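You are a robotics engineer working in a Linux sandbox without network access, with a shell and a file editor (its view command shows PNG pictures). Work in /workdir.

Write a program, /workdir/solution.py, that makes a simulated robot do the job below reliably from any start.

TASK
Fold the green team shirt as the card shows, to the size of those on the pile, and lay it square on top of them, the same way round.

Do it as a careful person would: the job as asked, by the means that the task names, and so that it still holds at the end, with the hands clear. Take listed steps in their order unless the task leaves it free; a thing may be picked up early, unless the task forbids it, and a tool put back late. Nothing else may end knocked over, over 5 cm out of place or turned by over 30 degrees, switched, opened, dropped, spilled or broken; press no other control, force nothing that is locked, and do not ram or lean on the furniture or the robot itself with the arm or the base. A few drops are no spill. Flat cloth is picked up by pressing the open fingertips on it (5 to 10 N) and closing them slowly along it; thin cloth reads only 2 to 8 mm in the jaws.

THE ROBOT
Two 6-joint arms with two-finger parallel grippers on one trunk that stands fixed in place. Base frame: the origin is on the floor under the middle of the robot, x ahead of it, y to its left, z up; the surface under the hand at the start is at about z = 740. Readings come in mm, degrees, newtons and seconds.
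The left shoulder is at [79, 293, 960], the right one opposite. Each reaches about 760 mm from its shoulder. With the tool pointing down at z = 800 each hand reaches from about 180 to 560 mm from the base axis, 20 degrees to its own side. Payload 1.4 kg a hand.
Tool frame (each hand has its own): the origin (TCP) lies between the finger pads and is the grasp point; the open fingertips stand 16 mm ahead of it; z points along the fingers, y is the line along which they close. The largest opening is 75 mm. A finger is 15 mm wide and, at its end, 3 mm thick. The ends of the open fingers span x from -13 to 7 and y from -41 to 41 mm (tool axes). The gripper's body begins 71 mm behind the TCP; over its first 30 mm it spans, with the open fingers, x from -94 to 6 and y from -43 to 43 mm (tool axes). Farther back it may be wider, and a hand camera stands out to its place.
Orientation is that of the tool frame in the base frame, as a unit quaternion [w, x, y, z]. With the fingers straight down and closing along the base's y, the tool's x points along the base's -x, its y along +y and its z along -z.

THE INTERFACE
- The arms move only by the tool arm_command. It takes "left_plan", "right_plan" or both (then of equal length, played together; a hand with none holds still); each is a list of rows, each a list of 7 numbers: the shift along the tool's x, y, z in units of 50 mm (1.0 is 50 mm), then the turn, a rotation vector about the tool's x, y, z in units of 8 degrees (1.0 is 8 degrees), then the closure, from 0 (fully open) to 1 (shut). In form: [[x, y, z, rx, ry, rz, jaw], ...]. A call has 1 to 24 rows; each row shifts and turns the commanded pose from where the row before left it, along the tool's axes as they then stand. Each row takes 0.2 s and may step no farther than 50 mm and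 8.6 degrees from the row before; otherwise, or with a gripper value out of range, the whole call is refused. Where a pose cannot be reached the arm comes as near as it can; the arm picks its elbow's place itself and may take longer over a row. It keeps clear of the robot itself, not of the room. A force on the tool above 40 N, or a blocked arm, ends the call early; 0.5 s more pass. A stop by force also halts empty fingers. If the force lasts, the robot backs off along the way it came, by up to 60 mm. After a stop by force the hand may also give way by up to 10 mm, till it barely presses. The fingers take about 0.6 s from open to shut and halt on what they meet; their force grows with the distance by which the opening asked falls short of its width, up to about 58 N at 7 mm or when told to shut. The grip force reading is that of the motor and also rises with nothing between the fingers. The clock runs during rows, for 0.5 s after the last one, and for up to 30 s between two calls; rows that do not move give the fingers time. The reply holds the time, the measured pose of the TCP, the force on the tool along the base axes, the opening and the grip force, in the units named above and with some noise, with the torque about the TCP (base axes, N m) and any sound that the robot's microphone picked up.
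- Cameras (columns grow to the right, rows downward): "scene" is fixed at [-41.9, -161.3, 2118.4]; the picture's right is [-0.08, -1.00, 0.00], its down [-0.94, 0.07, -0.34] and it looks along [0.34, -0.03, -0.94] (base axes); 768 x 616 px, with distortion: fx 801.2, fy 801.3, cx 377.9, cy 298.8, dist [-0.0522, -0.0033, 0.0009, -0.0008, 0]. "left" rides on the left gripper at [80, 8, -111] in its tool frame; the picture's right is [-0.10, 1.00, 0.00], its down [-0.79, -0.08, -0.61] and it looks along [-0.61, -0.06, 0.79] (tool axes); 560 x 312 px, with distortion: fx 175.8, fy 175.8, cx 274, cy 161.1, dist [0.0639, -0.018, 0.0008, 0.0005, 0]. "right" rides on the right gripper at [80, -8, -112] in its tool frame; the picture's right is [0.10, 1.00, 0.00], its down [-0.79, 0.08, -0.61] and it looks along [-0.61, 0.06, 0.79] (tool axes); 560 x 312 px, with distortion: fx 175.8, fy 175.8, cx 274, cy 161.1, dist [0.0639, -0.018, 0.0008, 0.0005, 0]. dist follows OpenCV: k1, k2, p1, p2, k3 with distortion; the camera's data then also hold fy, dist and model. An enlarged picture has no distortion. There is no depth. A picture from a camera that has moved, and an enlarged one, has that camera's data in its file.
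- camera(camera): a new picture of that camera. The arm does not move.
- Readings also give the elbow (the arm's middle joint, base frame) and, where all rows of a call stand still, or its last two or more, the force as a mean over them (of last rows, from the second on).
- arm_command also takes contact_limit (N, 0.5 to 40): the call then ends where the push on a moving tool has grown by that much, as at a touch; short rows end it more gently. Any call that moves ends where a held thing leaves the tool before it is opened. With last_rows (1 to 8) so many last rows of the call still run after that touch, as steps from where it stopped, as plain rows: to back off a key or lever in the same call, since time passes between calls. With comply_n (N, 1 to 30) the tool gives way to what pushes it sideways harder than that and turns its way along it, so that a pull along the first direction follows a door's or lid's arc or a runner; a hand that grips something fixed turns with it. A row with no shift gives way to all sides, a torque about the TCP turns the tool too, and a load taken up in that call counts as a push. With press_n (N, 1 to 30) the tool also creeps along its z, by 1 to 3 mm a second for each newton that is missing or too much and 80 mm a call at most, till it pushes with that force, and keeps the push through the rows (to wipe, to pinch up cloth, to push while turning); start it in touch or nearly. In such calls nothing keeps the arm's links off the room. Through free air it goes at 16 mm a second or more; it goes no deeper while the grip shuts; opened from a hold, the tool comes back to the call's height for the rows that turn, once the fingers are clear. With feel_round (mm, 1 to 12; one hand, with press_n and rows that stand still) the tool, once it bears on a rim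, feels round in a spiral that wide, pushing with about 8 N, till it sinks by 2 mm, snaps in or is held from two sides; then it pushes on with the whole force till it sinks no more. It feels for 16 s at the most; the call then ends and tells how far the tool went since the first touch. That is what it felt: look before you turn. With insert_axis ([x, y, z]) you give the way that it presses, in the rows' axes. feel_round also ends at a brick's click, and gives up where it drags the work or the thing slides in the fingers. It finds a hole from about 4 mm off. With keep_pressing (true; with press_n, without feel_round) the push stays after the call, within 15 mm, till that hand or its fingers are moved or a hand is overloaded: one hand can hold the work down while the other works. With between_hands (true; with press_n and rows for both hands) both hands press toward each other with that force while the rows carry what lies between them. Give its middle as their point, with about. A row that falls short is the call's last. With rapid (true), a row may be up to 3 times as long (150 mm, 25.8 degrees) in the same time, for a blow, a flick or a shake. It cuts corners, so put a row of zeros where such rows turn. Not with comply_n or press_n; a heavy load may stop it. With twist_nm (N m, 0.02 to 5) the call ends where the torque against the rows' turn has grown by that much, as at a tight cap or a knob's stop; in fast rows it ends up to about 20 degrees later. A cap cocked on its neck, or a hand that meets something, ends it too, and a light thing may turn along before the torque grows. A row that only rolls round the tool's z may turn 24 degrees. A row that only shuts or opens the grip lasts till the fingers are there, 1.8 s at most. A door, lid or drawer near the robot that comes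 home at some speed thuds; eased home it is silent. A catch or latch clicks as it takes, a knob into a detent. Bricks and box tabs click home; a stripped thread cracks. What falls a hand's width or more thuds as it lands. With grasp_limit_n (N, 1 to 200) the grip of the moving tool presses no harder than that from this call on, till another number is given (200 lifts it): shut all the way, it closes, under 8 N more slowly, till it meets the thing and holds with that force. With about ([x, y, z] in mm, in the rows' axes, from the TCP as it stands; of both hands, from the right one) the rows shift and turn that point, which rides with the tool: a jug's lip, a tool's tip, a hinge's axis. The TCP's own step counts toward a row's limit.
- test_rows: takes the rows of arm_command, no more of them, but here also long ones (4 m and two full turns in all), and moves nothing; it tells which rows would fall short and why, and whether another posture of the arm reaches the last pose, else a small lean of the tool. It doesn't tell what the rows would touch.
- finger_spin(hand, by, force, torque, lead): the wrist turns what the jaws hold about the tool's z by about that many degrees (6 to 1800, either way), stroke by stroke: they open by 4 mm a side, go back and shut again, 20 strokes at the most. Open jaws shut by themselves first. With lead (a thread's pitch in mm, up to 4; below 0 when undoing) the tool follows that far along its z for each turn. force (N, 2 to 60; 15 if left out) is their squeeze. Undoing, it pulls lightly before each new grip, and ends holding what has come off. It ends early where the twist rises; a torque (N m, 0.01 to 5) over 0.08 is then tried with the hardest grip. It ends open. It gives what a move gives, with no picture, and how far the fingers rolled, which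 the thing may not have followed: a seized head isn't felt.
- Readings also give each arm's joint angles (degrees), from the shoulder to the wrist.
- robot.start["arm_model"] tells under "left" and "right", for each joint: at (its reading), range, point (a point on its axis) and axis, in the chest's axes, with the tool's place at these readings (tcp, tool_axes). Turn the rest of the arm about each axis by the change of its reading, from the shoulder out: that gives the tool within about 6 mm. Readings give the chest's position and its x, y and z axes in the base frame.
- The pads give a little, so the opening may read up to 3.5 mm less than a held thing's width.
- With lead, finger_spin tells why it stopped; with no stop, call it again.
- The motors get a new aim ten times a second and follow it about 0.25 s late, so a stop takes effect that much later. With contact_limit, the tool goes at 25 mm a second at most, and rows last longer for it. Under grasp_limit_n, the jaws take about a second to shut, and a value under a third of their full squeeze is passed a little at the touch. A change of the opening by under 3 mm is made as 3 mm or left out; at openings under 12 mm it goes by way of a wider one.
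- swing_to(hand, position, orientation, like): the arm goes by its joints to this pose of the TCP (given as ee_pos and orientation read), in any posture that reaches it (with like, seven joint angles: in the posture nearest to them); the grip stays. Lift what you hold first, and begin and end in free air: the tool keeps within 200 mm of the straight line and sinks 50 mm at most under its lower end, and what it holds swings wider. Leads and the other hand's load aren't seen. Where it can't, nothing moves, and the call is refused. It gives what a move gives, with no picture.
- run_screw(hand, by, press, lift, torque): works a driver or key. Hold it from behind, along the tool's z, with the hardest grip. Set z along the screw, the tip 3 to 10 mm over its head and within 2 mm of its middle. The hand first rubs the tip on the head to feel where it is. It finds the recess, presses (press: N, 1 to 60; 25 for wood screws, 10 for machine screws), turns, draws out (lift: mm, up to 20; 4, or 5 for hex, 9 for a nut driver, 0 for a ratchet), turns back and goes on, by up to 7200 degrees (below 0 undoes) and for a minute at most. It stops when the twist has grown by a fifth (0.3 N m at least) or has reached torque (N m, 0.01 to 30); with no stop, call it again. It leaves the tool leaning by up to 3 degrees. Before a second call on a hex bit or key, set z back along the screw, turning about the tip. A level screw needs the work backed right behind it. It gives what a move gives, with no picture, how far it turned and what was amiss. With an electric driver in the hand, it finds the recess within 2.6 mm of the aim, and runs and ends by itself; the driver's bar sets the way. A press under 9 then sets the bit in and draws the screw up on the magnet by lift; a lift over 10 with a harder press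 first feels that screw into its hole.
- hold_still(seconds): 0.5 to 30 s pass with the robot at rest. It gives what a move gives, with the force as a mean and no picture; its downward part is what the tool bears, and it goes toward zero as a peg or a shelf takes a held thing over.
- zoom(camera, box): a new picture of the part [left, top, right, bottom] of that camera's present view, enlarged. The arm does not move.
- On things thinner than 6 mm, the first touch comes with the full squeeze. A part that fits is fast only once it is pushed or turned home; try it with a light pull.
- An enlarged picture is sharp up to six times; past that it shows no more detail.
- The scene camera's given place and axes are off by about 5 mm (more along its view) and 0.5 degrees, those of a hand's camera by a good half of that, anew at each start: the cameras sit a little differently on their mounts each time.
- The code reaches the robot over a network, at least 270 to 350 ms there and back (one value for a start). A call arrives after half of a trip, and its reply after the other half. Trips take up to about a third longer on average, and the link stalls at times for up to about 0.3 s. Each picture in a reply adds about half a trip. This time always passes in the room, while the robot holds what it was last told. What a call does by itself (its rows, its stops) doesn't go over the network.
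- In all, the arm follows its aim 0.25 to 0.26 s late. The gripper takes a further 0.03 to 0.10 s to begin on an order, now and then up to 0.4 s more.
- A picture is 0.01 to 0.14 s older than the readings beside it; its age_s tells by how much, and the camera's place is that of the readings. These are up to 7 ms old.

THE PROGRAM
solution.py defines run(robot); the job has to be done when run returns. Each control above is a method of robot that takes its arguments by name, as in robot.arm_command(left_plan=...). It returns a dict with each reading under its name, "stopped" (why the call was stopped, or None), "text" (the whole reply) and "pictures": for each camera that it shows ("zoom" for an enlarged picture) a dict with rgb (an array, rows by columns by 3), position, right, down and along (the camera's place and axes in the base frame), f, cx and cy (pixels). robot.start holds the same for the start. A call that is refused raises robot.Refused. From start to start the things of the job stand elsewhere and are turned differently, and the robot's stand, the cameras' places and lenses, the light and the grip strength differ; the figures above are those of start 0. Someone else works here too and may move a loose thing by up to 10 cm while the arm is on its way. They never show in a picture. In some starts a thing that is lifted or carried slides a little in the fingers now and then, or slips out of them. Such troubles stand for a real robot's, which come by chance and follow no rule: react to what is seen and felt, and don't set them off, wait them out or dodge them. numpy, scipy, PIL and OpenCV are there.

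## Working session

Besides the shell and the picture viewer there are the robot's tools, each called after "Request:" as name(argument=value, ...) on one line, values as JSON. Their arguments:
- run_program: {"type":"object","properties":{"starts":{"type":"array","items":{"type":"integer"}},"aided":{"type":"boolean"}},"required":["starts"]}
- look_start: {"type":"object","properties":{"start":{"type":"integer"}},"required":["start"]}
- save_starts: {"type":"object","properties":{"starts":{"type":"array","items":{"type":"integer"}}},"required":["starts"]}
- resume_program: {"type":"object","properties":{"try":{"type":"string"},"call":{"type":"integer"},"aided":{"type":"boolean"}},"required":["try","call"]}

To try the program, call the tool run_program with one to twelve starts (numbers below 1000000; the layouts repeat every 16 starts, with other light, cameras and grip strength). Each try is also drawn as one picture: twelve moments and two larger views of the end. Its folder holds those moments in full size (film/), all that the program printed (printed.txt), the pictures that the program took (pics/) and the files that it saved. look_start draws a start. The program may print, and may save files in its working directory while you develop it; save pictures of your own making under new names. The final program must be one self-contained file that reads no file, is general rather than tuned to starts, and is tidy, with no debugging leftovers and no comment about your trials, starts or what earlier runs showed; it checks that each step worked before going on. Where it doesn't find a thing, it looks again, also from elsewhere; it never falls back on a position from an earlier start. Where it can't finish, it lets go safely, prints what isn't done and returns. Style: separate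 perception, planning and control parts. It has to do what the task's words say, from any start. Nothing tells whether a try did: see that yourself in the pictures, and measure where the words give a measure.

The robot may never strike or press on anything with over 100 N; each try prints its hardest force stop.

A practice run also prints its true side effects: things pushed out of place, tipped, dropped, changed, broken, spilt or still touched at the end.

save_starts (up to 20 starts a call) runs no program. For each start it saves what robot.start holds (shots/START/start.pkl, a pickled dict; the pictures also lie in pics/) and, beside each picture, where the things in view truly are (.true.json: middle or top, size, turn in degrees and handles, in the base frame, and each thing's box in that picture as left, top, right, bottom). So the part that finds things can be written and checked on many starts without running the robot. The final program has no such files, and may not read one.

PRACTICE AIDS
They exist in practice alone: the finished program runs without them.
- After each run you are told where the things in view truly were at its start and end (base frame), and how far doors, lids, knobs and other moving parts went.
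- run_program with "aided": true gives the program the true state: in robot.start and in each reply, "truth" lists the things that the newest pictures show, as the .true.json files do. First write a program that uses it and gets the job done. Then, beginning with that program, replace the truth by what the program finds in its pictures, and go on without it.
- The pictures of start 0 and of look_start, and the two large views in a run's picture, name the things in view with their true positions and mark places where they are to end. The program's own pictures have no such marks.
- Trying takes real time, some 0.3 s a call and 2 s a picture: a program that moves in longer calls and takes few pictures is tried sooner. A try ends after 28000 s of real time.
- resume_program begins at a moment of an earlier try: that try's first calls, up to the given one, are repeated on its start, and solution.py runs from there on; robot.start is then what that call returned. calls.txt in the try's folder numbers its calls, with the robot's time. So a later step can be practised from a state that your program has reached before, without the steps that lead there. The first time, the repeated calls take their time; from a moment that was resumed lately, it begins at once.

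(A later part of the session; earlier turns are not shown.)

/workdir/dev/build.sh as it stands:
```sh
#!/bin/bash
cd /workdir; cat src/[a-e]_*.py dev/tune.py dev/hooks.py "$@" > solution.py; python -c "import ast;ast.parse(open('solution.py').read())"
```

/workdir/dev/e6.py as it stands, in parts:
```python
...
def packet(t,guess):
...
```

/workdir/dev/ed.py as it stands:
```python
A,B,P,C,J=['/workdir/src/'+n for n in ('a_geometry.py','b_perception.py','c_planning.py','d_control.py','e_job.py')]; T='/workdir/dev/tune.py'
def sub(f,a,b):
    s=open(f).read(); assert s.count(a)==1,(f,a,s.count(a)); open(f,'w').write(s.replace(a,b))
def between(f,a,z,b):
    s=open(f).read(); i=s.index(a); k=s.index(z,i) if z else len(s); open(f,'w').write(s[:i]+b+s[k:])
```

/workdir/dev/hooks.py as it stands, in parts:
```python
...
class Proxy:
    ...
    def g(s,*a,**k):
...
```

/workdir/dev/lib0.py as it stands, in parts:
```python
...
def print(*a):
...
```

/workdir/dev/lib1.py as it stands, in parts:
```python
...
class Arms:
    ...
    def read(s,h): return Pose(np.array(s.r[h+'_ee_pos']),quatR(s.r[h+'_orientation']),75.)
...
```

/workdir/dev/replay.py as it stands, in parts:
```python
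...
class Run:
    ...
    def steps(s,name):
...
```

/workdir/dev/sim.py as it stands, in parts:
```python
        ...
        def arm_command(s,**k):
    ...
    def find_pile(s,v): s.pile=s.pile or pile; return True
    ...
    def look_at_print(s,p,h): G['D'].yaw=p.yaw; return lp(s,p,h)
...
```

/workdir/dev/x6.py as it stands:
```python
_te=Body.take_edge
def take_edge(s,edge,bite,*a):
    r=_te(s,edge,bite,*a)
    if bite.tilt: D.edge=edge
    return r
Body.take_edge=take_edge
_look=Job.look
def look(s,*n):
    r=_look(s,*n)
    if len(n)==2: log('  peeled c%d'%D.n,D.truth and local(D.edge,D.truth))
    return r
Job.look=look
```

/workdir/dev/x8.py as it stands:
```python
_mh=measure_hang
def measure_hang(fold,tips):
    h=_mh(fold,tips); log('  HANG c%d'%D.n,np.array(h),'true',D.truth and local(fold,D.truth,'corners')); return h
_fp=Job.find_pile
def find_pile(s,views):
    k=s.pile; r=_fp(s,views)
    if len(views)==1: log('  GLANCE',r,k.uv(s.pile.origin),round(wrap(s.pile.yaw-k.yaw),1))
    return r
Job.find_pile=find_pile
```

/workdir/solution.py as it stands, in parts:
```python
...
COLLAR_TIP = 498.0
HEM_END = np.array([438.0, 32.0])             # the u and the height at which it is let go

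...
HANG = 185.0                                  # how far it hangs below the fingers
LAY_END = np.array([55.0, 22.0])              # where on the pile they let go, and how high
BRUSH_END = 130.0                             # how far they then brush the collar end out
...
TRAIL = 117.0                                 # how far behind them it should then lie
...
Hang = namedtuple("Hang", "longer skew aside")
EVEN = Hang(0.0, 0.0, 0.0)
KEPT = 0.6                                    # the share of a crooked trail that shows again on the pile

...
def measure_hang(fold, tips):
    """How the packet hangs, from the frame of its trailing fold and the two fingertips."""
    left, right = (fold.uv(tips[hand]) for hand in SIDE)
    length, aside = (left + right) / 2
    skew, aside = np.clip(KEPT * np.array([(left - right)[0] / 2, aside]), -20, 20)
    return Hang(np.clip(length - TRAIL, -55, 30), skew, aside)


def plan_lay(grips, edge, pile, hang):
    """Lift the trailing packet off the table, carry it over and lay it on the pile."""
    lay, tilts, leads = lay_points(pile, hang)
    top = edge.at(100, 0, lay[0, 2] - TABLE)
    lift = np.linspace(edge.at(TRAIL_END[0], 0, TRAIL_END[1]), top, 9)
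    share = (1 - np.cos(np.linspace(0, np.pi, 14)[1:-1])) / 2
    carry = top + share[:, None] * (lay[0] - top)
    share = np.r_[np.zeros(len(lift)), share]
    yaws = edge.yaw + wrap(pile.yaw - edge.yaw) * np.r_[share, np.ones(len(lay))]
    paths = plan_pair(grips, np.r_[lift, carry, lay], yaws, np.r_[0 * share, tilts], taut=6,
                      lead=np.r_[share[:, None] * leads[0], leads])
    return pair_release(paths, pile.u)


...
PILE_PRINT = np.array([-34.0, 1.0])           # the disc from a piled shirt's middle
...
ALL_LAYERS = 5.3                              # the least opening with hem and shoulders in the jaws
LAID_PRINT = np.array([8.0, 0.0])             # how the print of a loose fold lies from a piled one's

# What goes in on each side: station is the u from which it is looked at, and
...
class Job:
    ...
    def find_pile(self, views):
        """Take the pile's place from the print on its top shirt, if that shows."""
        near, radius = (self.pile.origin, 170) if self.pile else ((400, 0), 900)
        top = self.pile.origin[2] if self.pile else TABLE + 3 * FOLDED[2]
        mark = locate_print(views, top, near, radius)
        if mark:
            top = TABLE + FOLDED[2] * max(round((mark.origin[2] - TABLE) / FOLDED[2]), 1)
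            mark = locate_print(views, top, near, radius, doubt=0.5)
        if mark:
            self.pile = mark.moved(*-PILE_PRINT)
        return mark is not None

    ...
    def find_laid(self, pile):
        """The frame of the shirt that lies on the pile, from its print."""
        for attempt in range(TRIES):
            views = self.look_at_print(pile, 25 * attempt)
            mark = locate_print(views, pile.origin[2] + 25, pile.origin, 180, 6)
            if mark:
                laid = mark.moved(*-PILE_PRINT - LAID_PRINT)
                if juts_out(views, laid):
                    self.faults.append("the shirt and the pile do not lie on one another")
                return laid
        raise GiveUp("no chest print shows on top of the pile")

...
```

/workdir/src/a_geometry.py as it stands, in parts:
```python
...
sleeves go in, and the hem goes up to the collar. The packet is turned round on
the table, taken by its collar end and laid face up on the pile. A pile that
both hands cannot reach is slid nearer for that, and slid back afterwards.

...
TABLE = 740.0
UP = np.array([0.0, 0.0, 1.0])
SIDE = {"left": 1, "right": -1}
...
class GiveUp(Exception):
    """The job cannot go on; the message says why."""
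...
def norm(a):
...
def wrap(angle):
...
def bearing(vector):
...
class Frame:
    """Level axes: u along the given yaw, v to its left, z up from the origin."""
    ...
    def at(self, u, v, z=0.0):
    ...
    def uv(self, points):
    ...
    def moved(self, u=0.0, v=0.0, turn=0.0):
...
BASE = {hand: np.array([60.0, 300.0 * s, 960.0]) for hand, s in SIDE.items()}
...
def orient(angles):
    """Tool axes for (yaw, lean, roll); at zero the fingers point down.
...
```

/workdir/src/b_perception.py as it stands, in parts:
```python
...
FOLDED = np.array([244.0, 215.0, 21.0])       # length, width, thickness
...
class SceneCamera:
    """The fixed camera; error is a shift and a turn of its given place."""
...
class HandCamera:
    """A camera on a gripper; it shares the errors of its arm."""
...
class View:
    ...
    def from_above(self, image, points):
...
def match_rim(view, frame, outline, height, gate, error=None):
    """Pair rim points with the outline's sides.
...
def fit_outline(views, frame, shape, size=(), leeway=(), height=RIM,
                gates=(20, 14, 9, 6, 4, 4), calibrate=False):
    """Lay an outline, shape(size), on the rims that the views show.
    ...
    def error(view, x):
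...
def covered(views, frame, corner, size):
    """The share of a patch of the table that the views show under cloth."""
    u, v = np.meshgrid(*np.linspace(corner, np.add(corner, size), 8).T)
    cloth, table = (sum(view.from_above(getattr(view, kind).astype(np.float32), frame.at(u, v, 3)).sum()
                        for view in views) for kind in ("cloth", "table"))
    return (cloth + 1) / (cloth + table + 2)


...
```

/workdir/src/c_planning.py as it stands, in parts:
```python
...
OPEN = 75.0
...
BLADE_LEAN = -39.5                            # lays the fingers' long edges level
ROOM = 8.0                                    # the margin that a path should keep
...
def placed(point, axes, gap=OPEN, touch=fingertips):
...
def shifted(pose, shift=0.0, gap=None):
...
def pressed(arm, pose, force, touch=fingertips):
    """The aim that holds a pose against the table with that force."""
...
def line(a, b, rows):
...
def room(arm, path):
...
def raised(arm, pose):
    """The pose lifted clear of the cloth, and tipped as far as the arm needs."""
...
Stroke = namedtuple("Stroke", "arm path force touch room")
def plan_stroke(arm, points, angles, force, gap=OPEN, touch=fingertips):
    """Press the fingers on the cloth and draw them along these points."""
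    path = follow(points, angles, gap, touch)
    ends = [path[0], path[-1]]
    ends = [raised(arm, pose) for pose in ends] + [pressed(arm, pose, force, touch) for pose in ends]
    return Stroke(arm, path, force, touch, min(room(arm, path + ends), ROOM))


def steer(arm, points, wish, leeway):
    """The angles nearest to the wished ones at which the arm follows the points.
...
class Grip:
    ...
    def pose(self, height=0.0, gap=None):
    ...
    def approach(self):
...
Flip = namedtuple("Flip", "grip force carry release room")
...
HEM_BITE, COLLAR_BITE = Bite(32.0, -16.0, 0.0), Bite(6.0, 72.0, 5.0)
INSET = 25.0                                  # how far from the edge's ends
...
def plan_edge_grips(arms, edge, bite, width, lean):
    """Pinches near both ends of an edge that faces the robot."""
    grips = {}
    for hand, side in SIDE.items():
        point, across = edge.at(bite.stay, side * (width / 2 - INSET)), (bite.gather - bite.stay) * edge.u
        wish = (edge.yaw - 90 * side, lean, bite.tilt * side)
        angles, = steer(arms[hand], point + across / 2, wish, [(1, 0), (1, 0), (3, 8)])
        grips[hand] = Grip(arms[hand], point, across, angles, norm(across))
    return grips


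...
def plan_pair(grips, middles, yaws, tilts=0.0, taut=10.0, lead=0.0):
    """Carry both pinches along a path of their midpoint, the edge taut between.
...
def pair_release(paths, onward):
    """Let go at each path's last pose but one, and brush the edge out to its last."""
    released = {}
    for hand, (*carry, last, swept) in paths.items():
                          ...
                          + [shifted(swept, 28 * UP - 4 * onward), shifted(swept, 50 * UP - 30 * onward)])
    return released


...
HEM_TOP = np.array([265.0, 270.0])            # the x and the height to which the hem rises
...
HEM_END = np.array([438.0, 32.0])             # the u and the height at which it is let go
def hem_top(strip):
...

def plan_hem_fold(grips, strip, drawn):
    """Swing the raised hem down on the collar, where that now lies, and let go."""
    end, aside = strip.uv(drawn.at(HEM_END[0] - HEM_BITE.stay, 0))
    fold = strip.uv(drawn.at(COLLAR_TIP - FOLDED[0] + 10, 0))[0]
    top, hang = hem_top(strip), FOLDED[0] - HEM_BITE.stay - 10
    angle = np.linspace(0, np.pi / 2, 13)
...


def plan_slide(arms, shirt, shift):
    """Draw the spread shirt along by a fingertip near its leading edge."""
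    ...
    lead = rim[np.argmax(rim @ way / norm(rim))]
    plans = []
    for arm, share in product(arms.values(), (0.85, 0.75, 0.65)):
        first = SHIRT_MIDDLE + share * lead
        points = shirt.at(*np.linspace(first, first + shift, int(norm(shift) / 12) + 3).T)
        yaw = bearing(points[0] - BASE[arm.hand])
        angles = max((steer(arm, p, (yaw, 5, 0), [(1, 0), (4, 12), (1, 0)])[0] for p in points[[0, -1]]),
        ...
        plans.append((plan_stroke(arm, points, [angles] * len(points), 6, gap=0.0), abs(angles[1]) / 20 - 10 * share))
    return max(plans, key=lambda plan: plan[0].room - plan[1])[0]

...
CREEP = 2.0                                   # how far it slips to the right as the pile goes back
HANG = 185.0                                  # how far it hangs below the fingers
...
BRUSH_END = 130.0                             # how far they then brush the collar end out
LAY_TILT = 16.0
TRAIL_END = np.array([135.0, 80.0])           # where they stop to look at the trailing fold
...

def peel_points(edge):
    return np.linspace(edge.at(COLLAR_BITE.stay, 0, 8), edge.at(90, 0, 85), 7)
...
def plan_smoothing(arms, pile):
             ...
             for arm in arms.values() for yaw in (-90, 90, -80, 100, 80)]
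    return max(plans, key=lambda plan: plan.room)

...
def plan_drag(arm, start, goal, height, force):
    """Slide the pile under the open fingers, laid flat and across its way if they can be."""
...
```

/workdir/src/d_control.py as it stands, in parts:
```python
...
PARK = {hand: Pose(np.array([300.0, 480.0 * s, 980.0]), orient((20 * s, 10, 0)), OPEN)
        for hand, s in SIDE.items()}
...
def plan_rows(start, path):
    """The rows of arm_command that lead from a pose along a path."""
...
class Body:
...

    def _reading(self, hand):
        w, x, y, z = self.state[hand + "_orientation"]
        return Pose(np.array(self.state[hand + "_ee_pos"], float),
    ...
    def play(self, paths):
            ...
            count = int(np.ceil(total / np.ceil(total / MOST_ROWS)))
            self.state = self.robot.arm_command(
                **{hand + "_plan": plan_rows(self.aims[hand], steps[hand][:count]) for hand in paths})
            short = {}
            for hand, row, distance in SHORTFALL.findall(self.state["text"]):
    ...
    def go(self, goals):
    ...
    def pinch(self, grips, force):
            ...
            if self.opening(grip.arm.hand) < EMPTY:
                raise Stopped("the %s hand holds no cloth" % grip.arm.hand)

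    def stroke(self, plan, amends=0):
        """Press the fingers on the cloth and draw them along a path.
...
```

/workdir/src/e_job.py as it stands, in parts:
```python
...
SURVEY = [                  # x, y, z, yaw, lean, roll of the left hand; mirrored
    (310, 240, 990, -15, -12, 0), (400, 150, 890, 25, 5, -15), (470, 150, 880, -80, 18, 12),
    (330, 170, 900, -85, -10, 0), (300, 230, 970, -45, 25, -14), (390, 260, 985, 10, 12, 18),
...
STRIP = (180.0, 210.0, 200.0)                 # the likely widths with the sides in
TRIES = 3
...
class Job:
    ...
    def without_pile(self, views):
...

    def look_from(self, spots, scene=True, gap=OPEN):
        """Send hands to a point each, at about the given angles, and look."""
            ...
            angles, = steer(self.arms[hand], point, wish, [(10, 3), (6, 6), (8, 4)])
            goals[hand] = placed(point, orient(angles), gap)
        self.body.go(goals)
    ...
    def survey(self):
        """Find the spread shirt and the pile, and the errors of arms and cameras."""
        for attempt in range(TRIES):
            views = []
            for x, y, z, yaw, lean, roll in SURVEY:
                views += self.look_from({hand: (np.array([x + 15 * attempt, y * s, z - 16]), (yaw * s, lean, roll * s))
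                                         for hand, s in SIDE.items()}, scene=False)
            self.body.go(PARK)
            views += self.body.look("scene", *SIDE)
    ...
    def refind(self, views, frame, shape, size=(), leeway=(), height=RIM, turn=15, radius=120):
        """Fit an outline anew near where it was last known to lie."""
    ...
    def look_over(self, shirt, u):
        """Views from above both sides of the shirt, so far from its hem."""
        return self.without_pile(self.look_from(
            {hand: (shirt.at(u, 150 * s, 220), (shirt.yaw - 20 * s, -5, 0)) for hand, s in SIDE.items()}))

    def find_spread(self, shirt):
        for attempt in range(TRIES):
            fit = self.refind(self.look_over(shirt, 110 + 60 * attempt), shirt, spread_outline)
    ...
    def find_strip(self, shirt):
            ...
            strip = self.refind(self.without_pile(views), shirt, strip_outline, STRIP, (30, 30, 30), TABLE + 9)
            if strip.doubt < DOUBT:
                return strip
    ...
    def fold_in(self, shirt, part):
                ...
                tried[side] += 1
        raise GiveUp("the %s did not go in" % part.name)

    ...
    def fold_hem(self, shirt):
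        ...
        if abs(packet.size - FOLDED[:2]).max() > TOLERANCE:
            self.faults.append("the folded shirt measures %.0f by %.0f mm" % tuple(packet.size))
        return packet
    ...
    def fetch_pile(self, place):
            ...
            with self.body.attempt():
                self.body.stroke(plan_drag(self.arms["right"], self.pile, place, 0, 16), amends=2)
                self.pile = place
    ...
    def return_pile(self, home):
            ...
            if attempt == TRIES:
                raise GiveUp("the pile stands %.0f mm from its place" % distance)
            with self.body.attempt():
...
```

View /tmp/a.png

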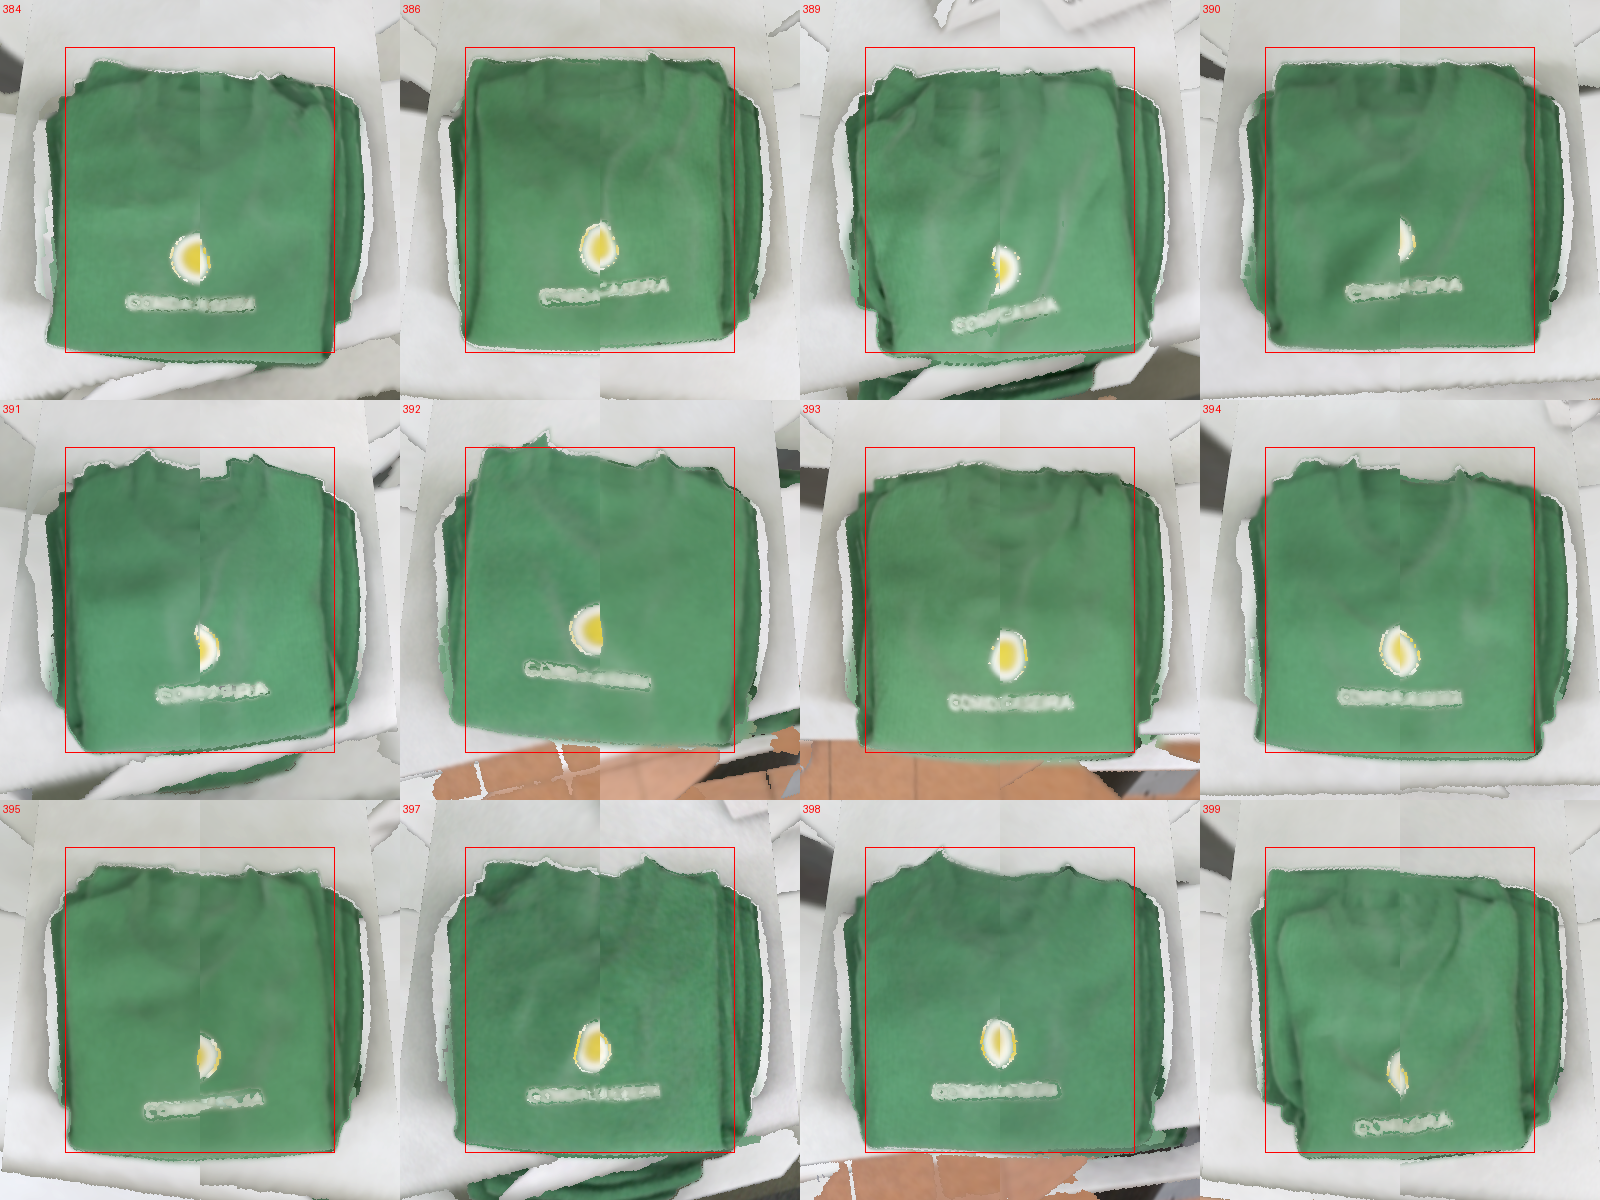

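```bash
cd /workdir; grep -h "snap end" runs/028*/log.txt | sed 's/.*corners//' ; python dev/zz.py 028 end 3 560 389 399 390 391 393 384
```

```text
 [[-118,-100,13],[101,-89,13],[116,93,16],[-111,125,9],[95,-1,11]] top 32
 [[-107,107,6],[-106,-106,14],[121,-94,7],[121,103,11],[106,2,6]] top 32
 [[-116,-117,9],[111,-89,3],[111,80,11],[-120,97,21],[87,12,11]] top 40
 [[-111,102,14],[-116,-110,9],[110,-90,15],[117,88,6],[89,-9,10]] top 37
 [[-93,-107,13],[109,-97,7],[114,92,7],[-110,104,24],[103,-1,12]] top 34
 [[-115,-92,12],[86,-109,13],[128,96,0],[-98,125,15],[110,5,14]] top 31
 [[-111,119,9],[-125,-95,4],[103,-92,6],[108,80,1],[90,-10,7]] top 34
 [[-109,122,2],[-117,-101,16],[87,-94,8],[116,85,10],[95,4,25]] top 31
 [[-109,115,20],[-119,-101,12],[110,-87,14],[114,91,10],[94,12,9]] top 31
 [[-120,-103,17],[105,-94,11],[116,90,4],[-112,114,13],[100,1,14]] top 31
 [[-105,-111,15],[105,-102,4],[95,107,8],[-107,106,13],[112,1,9]] top 32
 [[-110,81,20],[-101,-109,29],[110,-89,7],[120,96,5],[86,-6,5]] top 39
```

View /tmp/a.png

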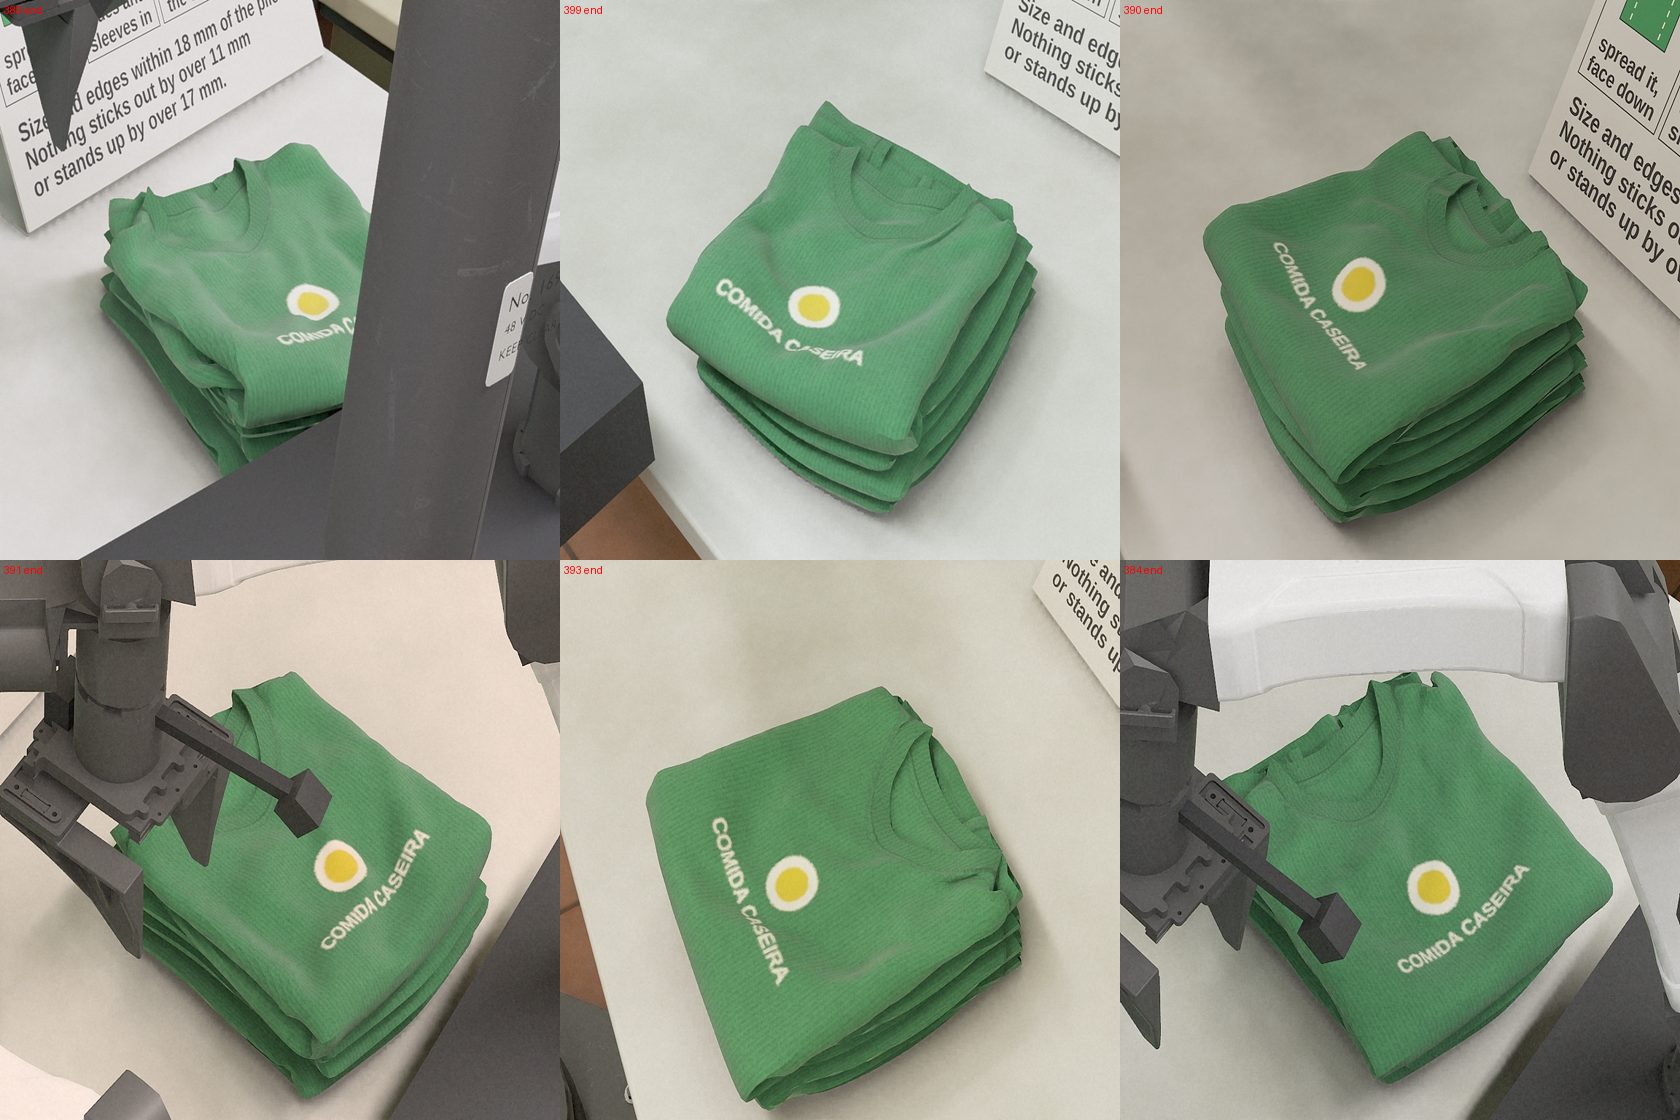

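```bash
cd /workdir; cp -r src old/src028; cat > /tmp/e4.py <<'E'
exec(open('/workdir/dev/ed.py').read())
sub(P,"np.array([438.0, 32.0]) ","np.array([432.0, 32.0]) ")
sub(P,"np.array([55.0, 22.0])","np.array([58.0, 22.0])")
between(P,"    length, aside = (left + right) / 2","def plan_lay",'''    length, aside = (left + right) / 2
    return Hang(*np.clip(KEPT * [length - TRAIL, (left - right)[0] / 2, aside], [-55, -20, -20], 20))


''')
sub(P,"KEPT = 0.6                                    # the share of a crooked trail that shows again on the pile","KEPT = np.array([0.8, 0.6, 0.6])              # the share of each that shows again on the pile")
sub(J,"LAID_PRINT = np.array([8.0, 0.0])             # how the print of a loose fold lies from a piled one's\n","")
sub(J,"*-PILE_PRINT - LAID_PRINT","*-PILE_PRINT")
E
python /tmp/e4.py; cat src/[a-e]_*.py > solution.py; python -m pyflakes solution.py 2>&1 | head -3; python -m black --version 2>&1 | head -1; awk 'length>100{print FILENAME":"FNR": "length": "$0}' src/*.py | cut -c5-; python - <<'E'
import re,ast
s=open('/workdir/solution.py').read(); t=ast.parse(s)
names=[n.name for n in ast.walk(t) if isinstance(n,(ast.FunctionDef,ast.ClassDef))]+[x.id for n in t.body if isinstance(n,ast.Assign) for g in n.targets for x in ast.walk(g) if isinstance(x,ast.Name)]
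print([n for n in names if len(re.findall(r'\b'+n+r'\b',s))<2])
E
```

```text
python3.13: No module named pyflakes
python3.13: No module named black
b_perception.py:124: 105:         self.table = (self.greenness < 0.045) & (self.pale > max(0.6 * np.percentile(self.pale, 90), 70))
b_perception.py:283: 111:             index, sides, noise, bulge = match_rim(view, Frame(x, x[2]), outline, height, gate, error(view, x))
b_perception.py:302: 119:     corners = np.array([Frame(y, y[2]).at(*shape(y[3:own]).T).ravel() for y in x + 0.01 * np.eye(own + 1, len(x), -1)])
b_perception.py:368: 104:     cloth, table = (sum(view.from_above(getattr(view, kind).astype(np.float32), frame.at(u, v, 3)).sum()
c_planning.py:82: 101:     ends = [raised(arm, pose) for pose in ends] + [pressed(arm, pose, force, touch) for pose in ends]
c_planning.py:173: 105:     last, = steer(arm, there + inward * (sweep + 12), np.add(last, [first[0] - angles[0], 0, 0]), leeway)
c_planning.py:179: 112:     return Flip(grip, knack.force, carry, release, room(arm, grip.approach() + [grip.pose()] + carry + release))
c_planning.py:192: 114:                      first=(shirt.yaw + (25 + swing[2]) * side, 8, 0), last=(shirt.yaw - 25 * side, 8, 20 * side),
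c_planning.py:222: 106:         point, across = edge.at(bite.stay, side * (width / 2 - INSET)), (bite.gather - bite.stay) * edge.u
c_planning.py:231: 119:     return min(room(g.arm, g.approach()[1:] + [g.pose(), g.pose(0, 0)]) - abs(g.angles[2] - bite.tilt * SIDE[hand]) / 2
c_planning.py:256: 104:         released[hand] = (carry + [last] * 2 + line(last, opened, 2) + [opened] + line(opened, swept, 4)
c_planning.py:257: 106:                           + [shifted(swept, 28 * UP - 4 * onward), shifted(swept, 50 * UP - 30 * onward)])
c_planning.py:276: 101:     middles = np.linspace(strip.at(HEM_BITE.stay, 0, 8), strip.at(hem_top(strip), 0, HEM_TOP[1]), 12)
c_planning.py:287: 112:     z = np.r_[HEM_TOP[1], (HEM_TOP[1] + hang) / 2, HEM_END[1] + (hang - HEM_END[1]) * np.cos(angle), HEM_END[1]]
c_planning.py:288: 108:     return pair_release(plan_pair(grips, strip.at(u, np.linspace(0, aside, len(u)), z), strip.yaw), strip.u)
c_planning.py:302: 105:         angles = max((steer(arm, p, (yaw, 5, 0), [(1, 0), (4, 12), (1, 0)])[0] for p in points[[0, -1]]),
c_planning.py:304: 118:         plans.append((plan_stroke(arm, points, [angles] * len(points), 6, gap=0.0), abs(angles[1]) / 20 - 10 * share))
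c_planning.py:311: 107:     least = min(edge_room(arms, shirt.moved(-10), HEM_BITE, NARROW_HEM) - 4, nearest - PLATFORM[1, 0] - 55)
c_planning.py:368: 110:     points = pile.at(np.r_[near + 30, near, near, near + (end - near) * share, BRUSH_END], CREEP + hang.aside,
c_planning.py:403: 101:     return Hang(*np.clip(KEPT * [length - TRAIL, (left - right)[0] / 2, aside], [-55, -20, -20], 20))
c_planning.py:423: 104:     plans = [plan_stroke(arm, points, [(pile.yaw + yaw, BLADE_LEAN, 0)] * len(points), 0.3, 0.0, blades)
c_planning.py:474: 111:             plans.append((plan_stroke(arm, points, angles, force, touch=blades), 2 * askew + abs(offset) / 15))
d_control.py:33: 104:         self.cameras = {hand: HandCamera(self.arms[hand], self.aims[hand], self.state["pictures"][hand])
d_control.py:91: 102:                 **{hand + "_plan": plan_rows(self.aims[hand], steps[hand][:count]) for hand in paths})
d_control.py:107: 105:         return {hand: swing(self.arms[hand], self.aim(hand), goal, rows) for hand, goal in goals.items()}
e_job.py:69: 119:                 views += self.look_from({hand: (np.array([x + 15 * attempt, y * s, z - 16]), (yaw * s, lean, roll * s))
e_job.py:89: 101:         return fit_outline(views, rough, shape, size, leeway, height, gates=(25, 20, 14, 9, 6, 5, 4))
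e_job.py:94: 106:             {hand: (shirt.at(u, 150 * s, 220), (shirt.yaw - 20 * s, -5, 0)) for hand, s in SIDE.items()}))
e_job.py:106: 115:             views = self.look_from({hand: (shirt.at(130 + 30 * attempt, 140 * s, 215), (shirt.yaw - 25 * s, -5, 0))
e_job.py:110: 111:             strip = self.refind(self.without_pile(views), shirt, strip_outline, STRIP, (30, 30, 30), TABLE + 9)
e_job.py:120: 105:             spots = {hand: (np.array([x - 40, y + 135 * s, TABLE + 190 + 25 * attempt]), (-55 * s, 0, 0))
e_job.py:145: 108:         if not any(self.find_pile(self.look_at_print(self.pile, 25 * attempt)) for attempt in range(TRIES)):
e_job.py:183: 116:             out = [s for s in (1, -1) if covered(views, shirt, np.multiply(part.patch, [1, s]), (35, 25 * s)) > 0.3]
e_job.py:187: 106:             fit = fit_outline(views, shirt, lambda size: part.outline(side, size), part.size, part.leeway,
e_job.py:267: 107:         fold = fit_outline(self.look(*SIDE), edge.moved(TRAIL_END[0] - TRAIL), fold_outline, [width], [12],
e_job.py:281: 106:         offset, skew = abs(self.pile.uv(self.laid.origin)).max(), abs(wrap(self.laid.yaw - self.pile.yaw))
e_job.py:283: 103:             self.faults.append("the shirt lies %.0f mm and %.0f degrees off the pile" % (offset, skew))
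e_job.py:294: 115:                 self.body.stroke(plan_drag(self.arms["right"], self.pile, home, 8 * bool(self.laid), 18), amends=2)
['run']
```

```bash
cd /workdir; dev/build.sh dev/x6.py dev/x8.py; python dev/sim.py 2 7 >/dev/null; sed -E 's/rt=[0-9]+//; s/cpu [0-9.]+//; s/0x[0-9a-f]+//g' /tmp/dry/log.txt > /tmp/before.txt; cat > /tmp/p.py <<'E'
import sys; sys.path.insert(0,'/workdir/dev')
from replay import *
R=Run('/workdir/runs/028_start389'); a,b,F,t=R.steps('find_strip')[-1]; V=R.views(a,b)
f=fit_outline(V,F.moved(5,5,2),strip_outline,STRIP,(30,30,30),TABLE+9); print(f.frame.origin.tolist(),f.frame.yaw,f.size.tolist(),f.doubt,covered(V,F,(12,80),(35,25)))
a,b,F,t=R.steps('survey')[-1]; V=R.views(a,b)[:8]; f=fit_outline(V,F,spread_outline,calibrate=True); print(f.frame.origin.tolist(),f.doubt)
E
python /tmp/p.py > /tmp/pb.txt; cat > /tmp/e5.py <<'E'
exec(open('/workdir/dev/ed.py').read())
sub(B,'''        self.table = (self.greenness < 0.045) & (self.pale > max(0.6 * np.percentile(self.pale, 90), 70))
''','''        bright = max(0.6 * np.percentile(self.pale, 90), 70)
        self.table = (self.greenness < 0.045) & (self.pale > bright)
''')
sub(B,'''            index, sides, noise, bulge = match_rim(view, Frame(x, x[2]), outline, height, gate, error(view, x))
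''','''            index, sides, noise, bulge = match_rim(view, Frame(x, x[2]), outline, height, gate,
                                                   error(view, x))
''')
sub(B,'''    corners = np.array([Frame(y, y[2]).at(*shape(y[3:own]).T).ravel() for y in x + 0.01 * np.eye(own + 1, len(x), -1)])
''','''    corners = np.array([Frame(y, y[2]).at(*shape(y[3:own]).T).ravel()
                        for y in x + 0.01 * np.eye(own + 1, len(x), -1)])
''')
between(B,"    u, v = np.meshgrid(*np.linspace(corner","    return (cloth + 1)",'''    patch = frame.at(*np.meshgrid(*np.linspace(corner, np.add(corner, size), 8).T), 3)
    cloth = sum(view.from_above(view.cloth.astype(np.float32), patch).sum() for view in views)
    table = sum(view.from_above(view.table.astype(np.float32), patch).sum() for view in views)
''')
sub(P,'''    ends = [path[0], path[-1]]
    ends = [raised(arm, pose) for pose in ends] + [pressed(arm, pose, force, touch) for pose in ends]
    return Stroke(arm, path, force, touch, min(room(arm, path + ends), ROOM))
''','''    above = [raised(arm, path[k]) for k in (0, -1)]
    below = [pressed(arm, path[k], force, touch) for k in (0, -1)]
    return Stroke(arm, path, force, touch, min(room(arm, path + above + below), ROOM))
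''')
sub(P,'''    last, = steer(arm, there + inward * (sweep + 12), np.add(last, [first[0] - angles[0], 0, 0]), leeway)
''','''    last = np.add(last, [first[0] - angles[0], 0, 0])
    last, = steer(arm, there + inward * (sweep + 12), last, leeway)
''')
sub(P,'''    return Flip(grip, knack.force, carry, release, room(arm, grip.approach() + [grip.pose()] + carry + release))
''','''    whole = grip.approach() + [grip.pose()] + carry + release
    return Flip(grip, knack.force, carry, release, room(arm, whole))
''')
sub(P,'''8, 0), last=(shirt.yaw - 25 * side, 8, 20 * side),
''','''8, 0),
                     last=(shirt.yaw - 25 * side, 8, 20 * side),
''')
sub(P,'''    grips = {}
    for hand, side in SIDE.items():
        point, across = edge.at(bite.stay, side * (width / 2 - INSET)), (bite.gather - bite.stay) * edge.u
''','''    grips, across = {}, (bite.gather - bite.stay) * edge.u
    for hand, side in SIDE.items():
        point = edge.at(bite.stay, side * (width / 2 - INSET))
''')
sub(P,'''g.pose(0, 0)]) - abs(g.angles[2]''','''g.pose(0, 0)])
               - abs(g.angles[2]''')
between(P,"        released[hand] = (","    return released",'''        opening = [last] * 2 + line(last, opened, 2) + [opened]
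        rising = [shifted(swept, 28 * UP - 4 * onward), shifted(swept, 50 * UP - 30 * onward)]
        released[hand] = carry + opening + line(opened, swept, 4) + rising
''')
between(P,"    middles = np.linspace(strip.at(HEM_BITE","def plan_hem_fold",'''    top = hem_top(strip)
    middles = np.linspace(strip.at(HEM_BITE.stay, 0, 8), strip.at(top, 0, HEM_TOP[1]), 12)
    return plan_pair(grips, middles, strip.yaw), strip.moved(top + 71 - HEM_TOP[1])


''')
between(P,"    top, hang = hem_top(strip)","def plan_slide",'''    top, high, low = hem_top(strip), HEM_TOP[1], HEM_END[1]
    hang, angle = FOLDED[0] - HEM_BITE.stay - 10, np.linspace(0, np.pi / 2, 13)
    u = np.r_[top, (top + fold) / 2, fold + (end - fold) * np.sin(angle), end + HEM_BITE.stay + 20]
    z = np.r_[high, (high + hang) / 2, low + (hang - low) * np.cos(angle), low]
    middles = strip.at(u, np.linspace(0, aside, len(u)), z)
    return pair_release(plan_pair(grips, middles, strip.yaw), strip.u)


''')
between(P,"        yaw = bearing(points[0] - BASE[arm.hand])","    return max(plans, key=lambda plan: plan[0].room - plan[1])[0]",'''        wish = (bearing(points[0] - BASE[arm.hand]), 5, 0)
        ends = [steer(arm, point, wish, [(1, 0), (4, 12), (1, 0)])[0] for point in points[[0, -1]]]
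        angles = max(ends, key=lambda a: abs(a[1] - 5))
        plan = plan_stroke(arm, points, [angles] * len(points), 6, gap=0.0)
        plans.append((plan, abs(angles[1]) / 20 - 10 * share))
''')
sub(P,'''NARROW_HEM) - 4, nearest''','''NARROW_HEM) - 4,
                nearest''')
between(P,"    points = pile.at(np.r_[near + 30","def peel_points",'''    u = np.r_[near + 30, near, near, near + (end - near) * share, BRUSH_END]
    z = np.r_[HANG + 25, HANG + 20, HANG - 5, sinking, low]
    points = pile.at(u, CREEP + hang.aside, z)
    pull = points - pile.at(near, CREEP + hang.aside, low)
    pull /= norm(pull)[:, None]
    pull[-1] = 0
    return points + hang.longer * pull, np.r_[0, 0, 0, share, 1] * LAY_TILT, hang.skew * pull


''')
sub(P,'''    return Hang(*np.clip(KEPT * [length - TRAIL, (left - right)[0] / 2, aside], [-55, -20, -20], 20))
''','''    hang = KEPT * [length - TRAIL, (left - right)[0] / 2, aside]
    return Hang(*np.clip(hang, [-55, -20, -20], 20))
''')
between(P,"    plans = [plan_stroke(arm, points, [(pile.yaw + yaw","    return max(plans, key=lambda plan: plan.room)",'''    plans = []
    for arm, yaw in product(arms.values(), (-90, 90, -80, 100, 80)):
        angles = [(pile.yaw + yaw, BLADE_LEAN, 0)] * len(points)
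        plans.append(plan_stroke(arm, points, angles, 0.3, gap=0.0, touch=blades))
''')
sub(P,'''            plans.append((plan_stroke(arm, points, angles, force, touch=blades), 2 * askew + abs(offset) / 15))
''','''            plan = plan_stroke(arm, points, angles, force, touch=blades)
            plans.append((plan, 2 * askew + abs(offset) / 15))
''')
between(C,"        self.cameras = {hand: HandCamera","\n    def _reading",'''        self.cameras = {"scene": SceneCamera()}
        for hand, arm in self.arms.items():
            self.cameras[hand] = HandCamera(arm, self.aims[hand], self.state["pictures"][hand])
''')
sub(C,'''            self.state = self.robot.arm_command(
                **{hand + "_plan": plan_rows(self.aims[hand], steps[hand][:count]) for hand in paths})
''','''            self.state = self.robot.arm_command(**{
                hand + "_plan": plan_rows(self.aims[hand], steps[hand][:count]) for hand in paths})
''')
sub(C,'''goal, rows) for hand, goal in goals.items()}
''','''goal, rows)
                for hand, goal in goals.items()}
''')
between(J,"                views += self.look_from({hand: (np.array([x + 15","            self.body.go(PARK)",'''                spots = {hand: ((x + 15 * attempt, y * s, z), (yaw * s, lean, roll * s))
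                         for hand, s in SIDE.items()}
                views += self.look_from(spots, scene=False)
''')
between(J,"    (310, 240, 990","]\nPILE_PRINT",'''    (310, 240, 974, -15, -12, 0), (400, 150, 874, 25, 5, -15), (470, 150, 864, -80, 18, 12),
    (330, 170, 884, -85, -10, 0), (300, 230, 954, -45, 25, -14), (390, 260, 969, 10, 12, 18),
    (320, 140, 859, -10, -15, 10), (300, 300, 984, 25, -20, 0),
''')
sub(J,"def look_from(self, spots, scene=True, gap=OPEN):","def look_from(self, spots, scene=True):")
sub(J,"placed(point, orient(angles), gap)","placed(point, orient(angles))")
sub(J,'''        return fit_outline(views, rough, shape, size, leeway, height, gates=(25, 20, 14, 9, 6, 5, 4))
''','''        return fit_outline(views, rough, shape, size, leeway, height,
                           gates=(25, 20, 14, 9, 6, 5, 4))
''')
between(J,"        return self.without_pile(self.look_from(\n","\n    def find_spread",'''        spots = {hand: (shirt.at(u, 150 * s, 220), (shirt.yaw - 20 * s, -5, 0))
                 for hand, s in SIDE.items()}
        return self.without_pile(self.look_from(spots))
''')
between(J,"            views = self.look_from({hand: (shirt.at(130","            if strip.doubt",'''            above, beside = {}, {}
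            for hand, s in SIDE.items():
                above[hand] = shirt.at(130 + 30 * attempt, 140 * s, 215), (shirt.yaw - 25 * s, -5, 0)
                beside[hand] = shirt.at(70, 135 * s, 140), (shirt.yaw - 90 * s, 22, 0)
            views = self.without_pile(self.look_from(above) + self.look_from(beside, scene=False))
            strip = self.refind(views, shirt, strip_outline, STRIP, (30, 30, 30), TABLE + 9)
''')
sub(J,"above[hand] = shirt.at(130 + 30 * attempt, 140 * s, 215), (shirt.yaw - 25 * s, -5, 0)","above[hand] = shirt.at(station, 140 * s, 215), (shirt.yaw - 25 * s, -5, 0)")
sub(J,'''        for attempt in range(TRIES):
            above, beside''','''        for station in 130 + 30 * np.arange(TRIES):
            above, beside''')
sub(J,"(np.array([x - 40, y + 135 * s, TABLE + 190 + 25 * attempt]), (-55 * s, 0, 0))","((x - 40, y + 135 * s, TABLE + 190 + 25 * attempt), (-55 * s, 0, 0))")
sub(J,'''        if not any(self.find_pile(self.look_at_print(self.pile, 25 * attempt)) for attempt in range(TRIES)):
            raise GiveUp("I lost sight of the pile")
''','''        for attempt in range(TRIES):
            if self.find_pile(self.look_at_print(self.pile, 25 * attempt)):
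                return
        raise GiveUp("I lost sight of the pile")
''')
sub(J,'''            out = [s for s in (1, -1) if covered(views''','''            out = [s for s in (1, -1)
                   if covered(views''')
sub(J,'''part.size, part.leeway,
                              gates''','''part.size,
                              part.leeway, gates''')
sub(J,'''        fold = fit_outline(self.look(*SIDE), edge.moved(TRAIL_END[0] - TRAIL), fold_outline, [width], [12],
                           TABLE + 13,''','''        fold = fit_outline(self.look(*SIDE), edge.moved(TRAIL_END[0] - TRAIL), fold_outline,
                           [width], [12], TABLE + 13,''')
sub(J,'''        offset, skew = abs(self.pile.uv(self.laid.origin)).max(), abs(wrap(self.laid.yaw - self.pile.yaw))
''','''        offset = abs(self.pile.uv(self.laid.origin)).max()
        skew = abs(wrap(self.laid.yaw - self.pile.yaw))
''')
sub(J,'''"the shirt lies %.0f mm and %.0f degrees off the pile" % (offset, skew))''','''f"the shirt lies {offset:.0f} mm and {skew:.0f} degrees off")''')
sub(J,'''                self.body.stroke(plan_drag(self.arms["right"], self.pile, home, 8 * bool(self.laid), 18), amends=2)
''','''                height = 8 if self.laid else 0
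                self.body.stroke(plan_drag(self.arms["right"], self.pile, home, height, 18), amends=2)
''')
sub(J,'''height, 18), amends=2)''','''height, 18), 2)''')
sub(J,'''place, 0, 16), amends=2)''','''place, 0, 16), 2)''')
sub(J,'''"the folded shirt measures %.0f by %.0f mm" % tuple(packet.size))''','''"the folded shirt measures {:.0f} by {:.0f} mm".format(*packet.size))''')
sub(J,'''"the %s did not go in" % part.name''','''f"the {part.name} did not go in"''')
sub(J,'''"the pile stands %.0f mm from its place" % distance''','''f"the pile stands {distance:.0f} mm from its place"''')
sub(C,'''"the %s hand holds no cloth" % grip.arm.hand''','''f"the {grip.arm.hand} hand holds no cloth"''')
sub(A,'''the table, taken by its collar end and laid face up on the pile. A pile that
both hands cannot reach is slid nearer for that, and slid back afterwards.''','''the table, taken by its collar end, laid face up on the pile and smoothed. A
pile that both hands cannot reach is slid nearer for that, and back afterwards.''')
E
python /tmp/e5.py; awk 'length>100{print FILENAME":"FNR": "length": "$0}' src/*.py | cut -c5-;  dev/build.sh dev/x6.py dev/x8.py; python dev/sim.py 2 7; sed -E 's/rt=[0-9]+//; s/cpu [0-9.]+//; s/0x[0-9a-f]+//g' /tmp/dry/log.txt > /tmp/after.txt; diff /tmp/before.txt /tmp/after.txt | head -10 | cut -c1-200; python /tmp/p.py | diff - /tmp/pb.txt; cat /tmp/pb.txt
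```

```text
The shirt lies folded on the pile.
The shirt lies folded on the pile.
21c21
<     errors [0. 0. 0. 0. 0. 0. 0. 0. 0. 0. 0. 0.] [0. 0. 0. 0. 0. 0. 0. 0. 0. 0. 0. 0.] [0. 0. 0. 0. 0. 0.]
---
>     errors [0. 0. 0. 0. 0. 0.] [0. 0. 0. 0. 0. 0. 0. 0. 0. 0. 0. 0.] [0. 0. 0. 0. 0. 0. 0. 0. 0. 0. 0. 0.]
184c184
<     errors [0. 0. 0. 0. 0. 0. 0. 0. 0. 0. 0. 0.] [0. 0. 0. 0. 0. 0. 0. 0. 0. 0. 0. 0.] [0. 0. 0. 0. 0. 0.]
---
>     errors [0. 0. 0. 0. 0. 0.] [0. 0. 0. 0. 0. 0. 0. 0. 0. 0. 0. 0.] [0. 0. 0. 0. 0. 0. 0. 0. 0. 0. 0. 0.]
[244.80575448965055, 118.95625189271088, 740.0] 5.684346084962726 [191.12398469052712, 214.8113697731455, 206.55650314807957] 1.653306887371255 0.7872166
[203.82461791780145, 125.44149250648354, 740.0] 8.854560902615155
```

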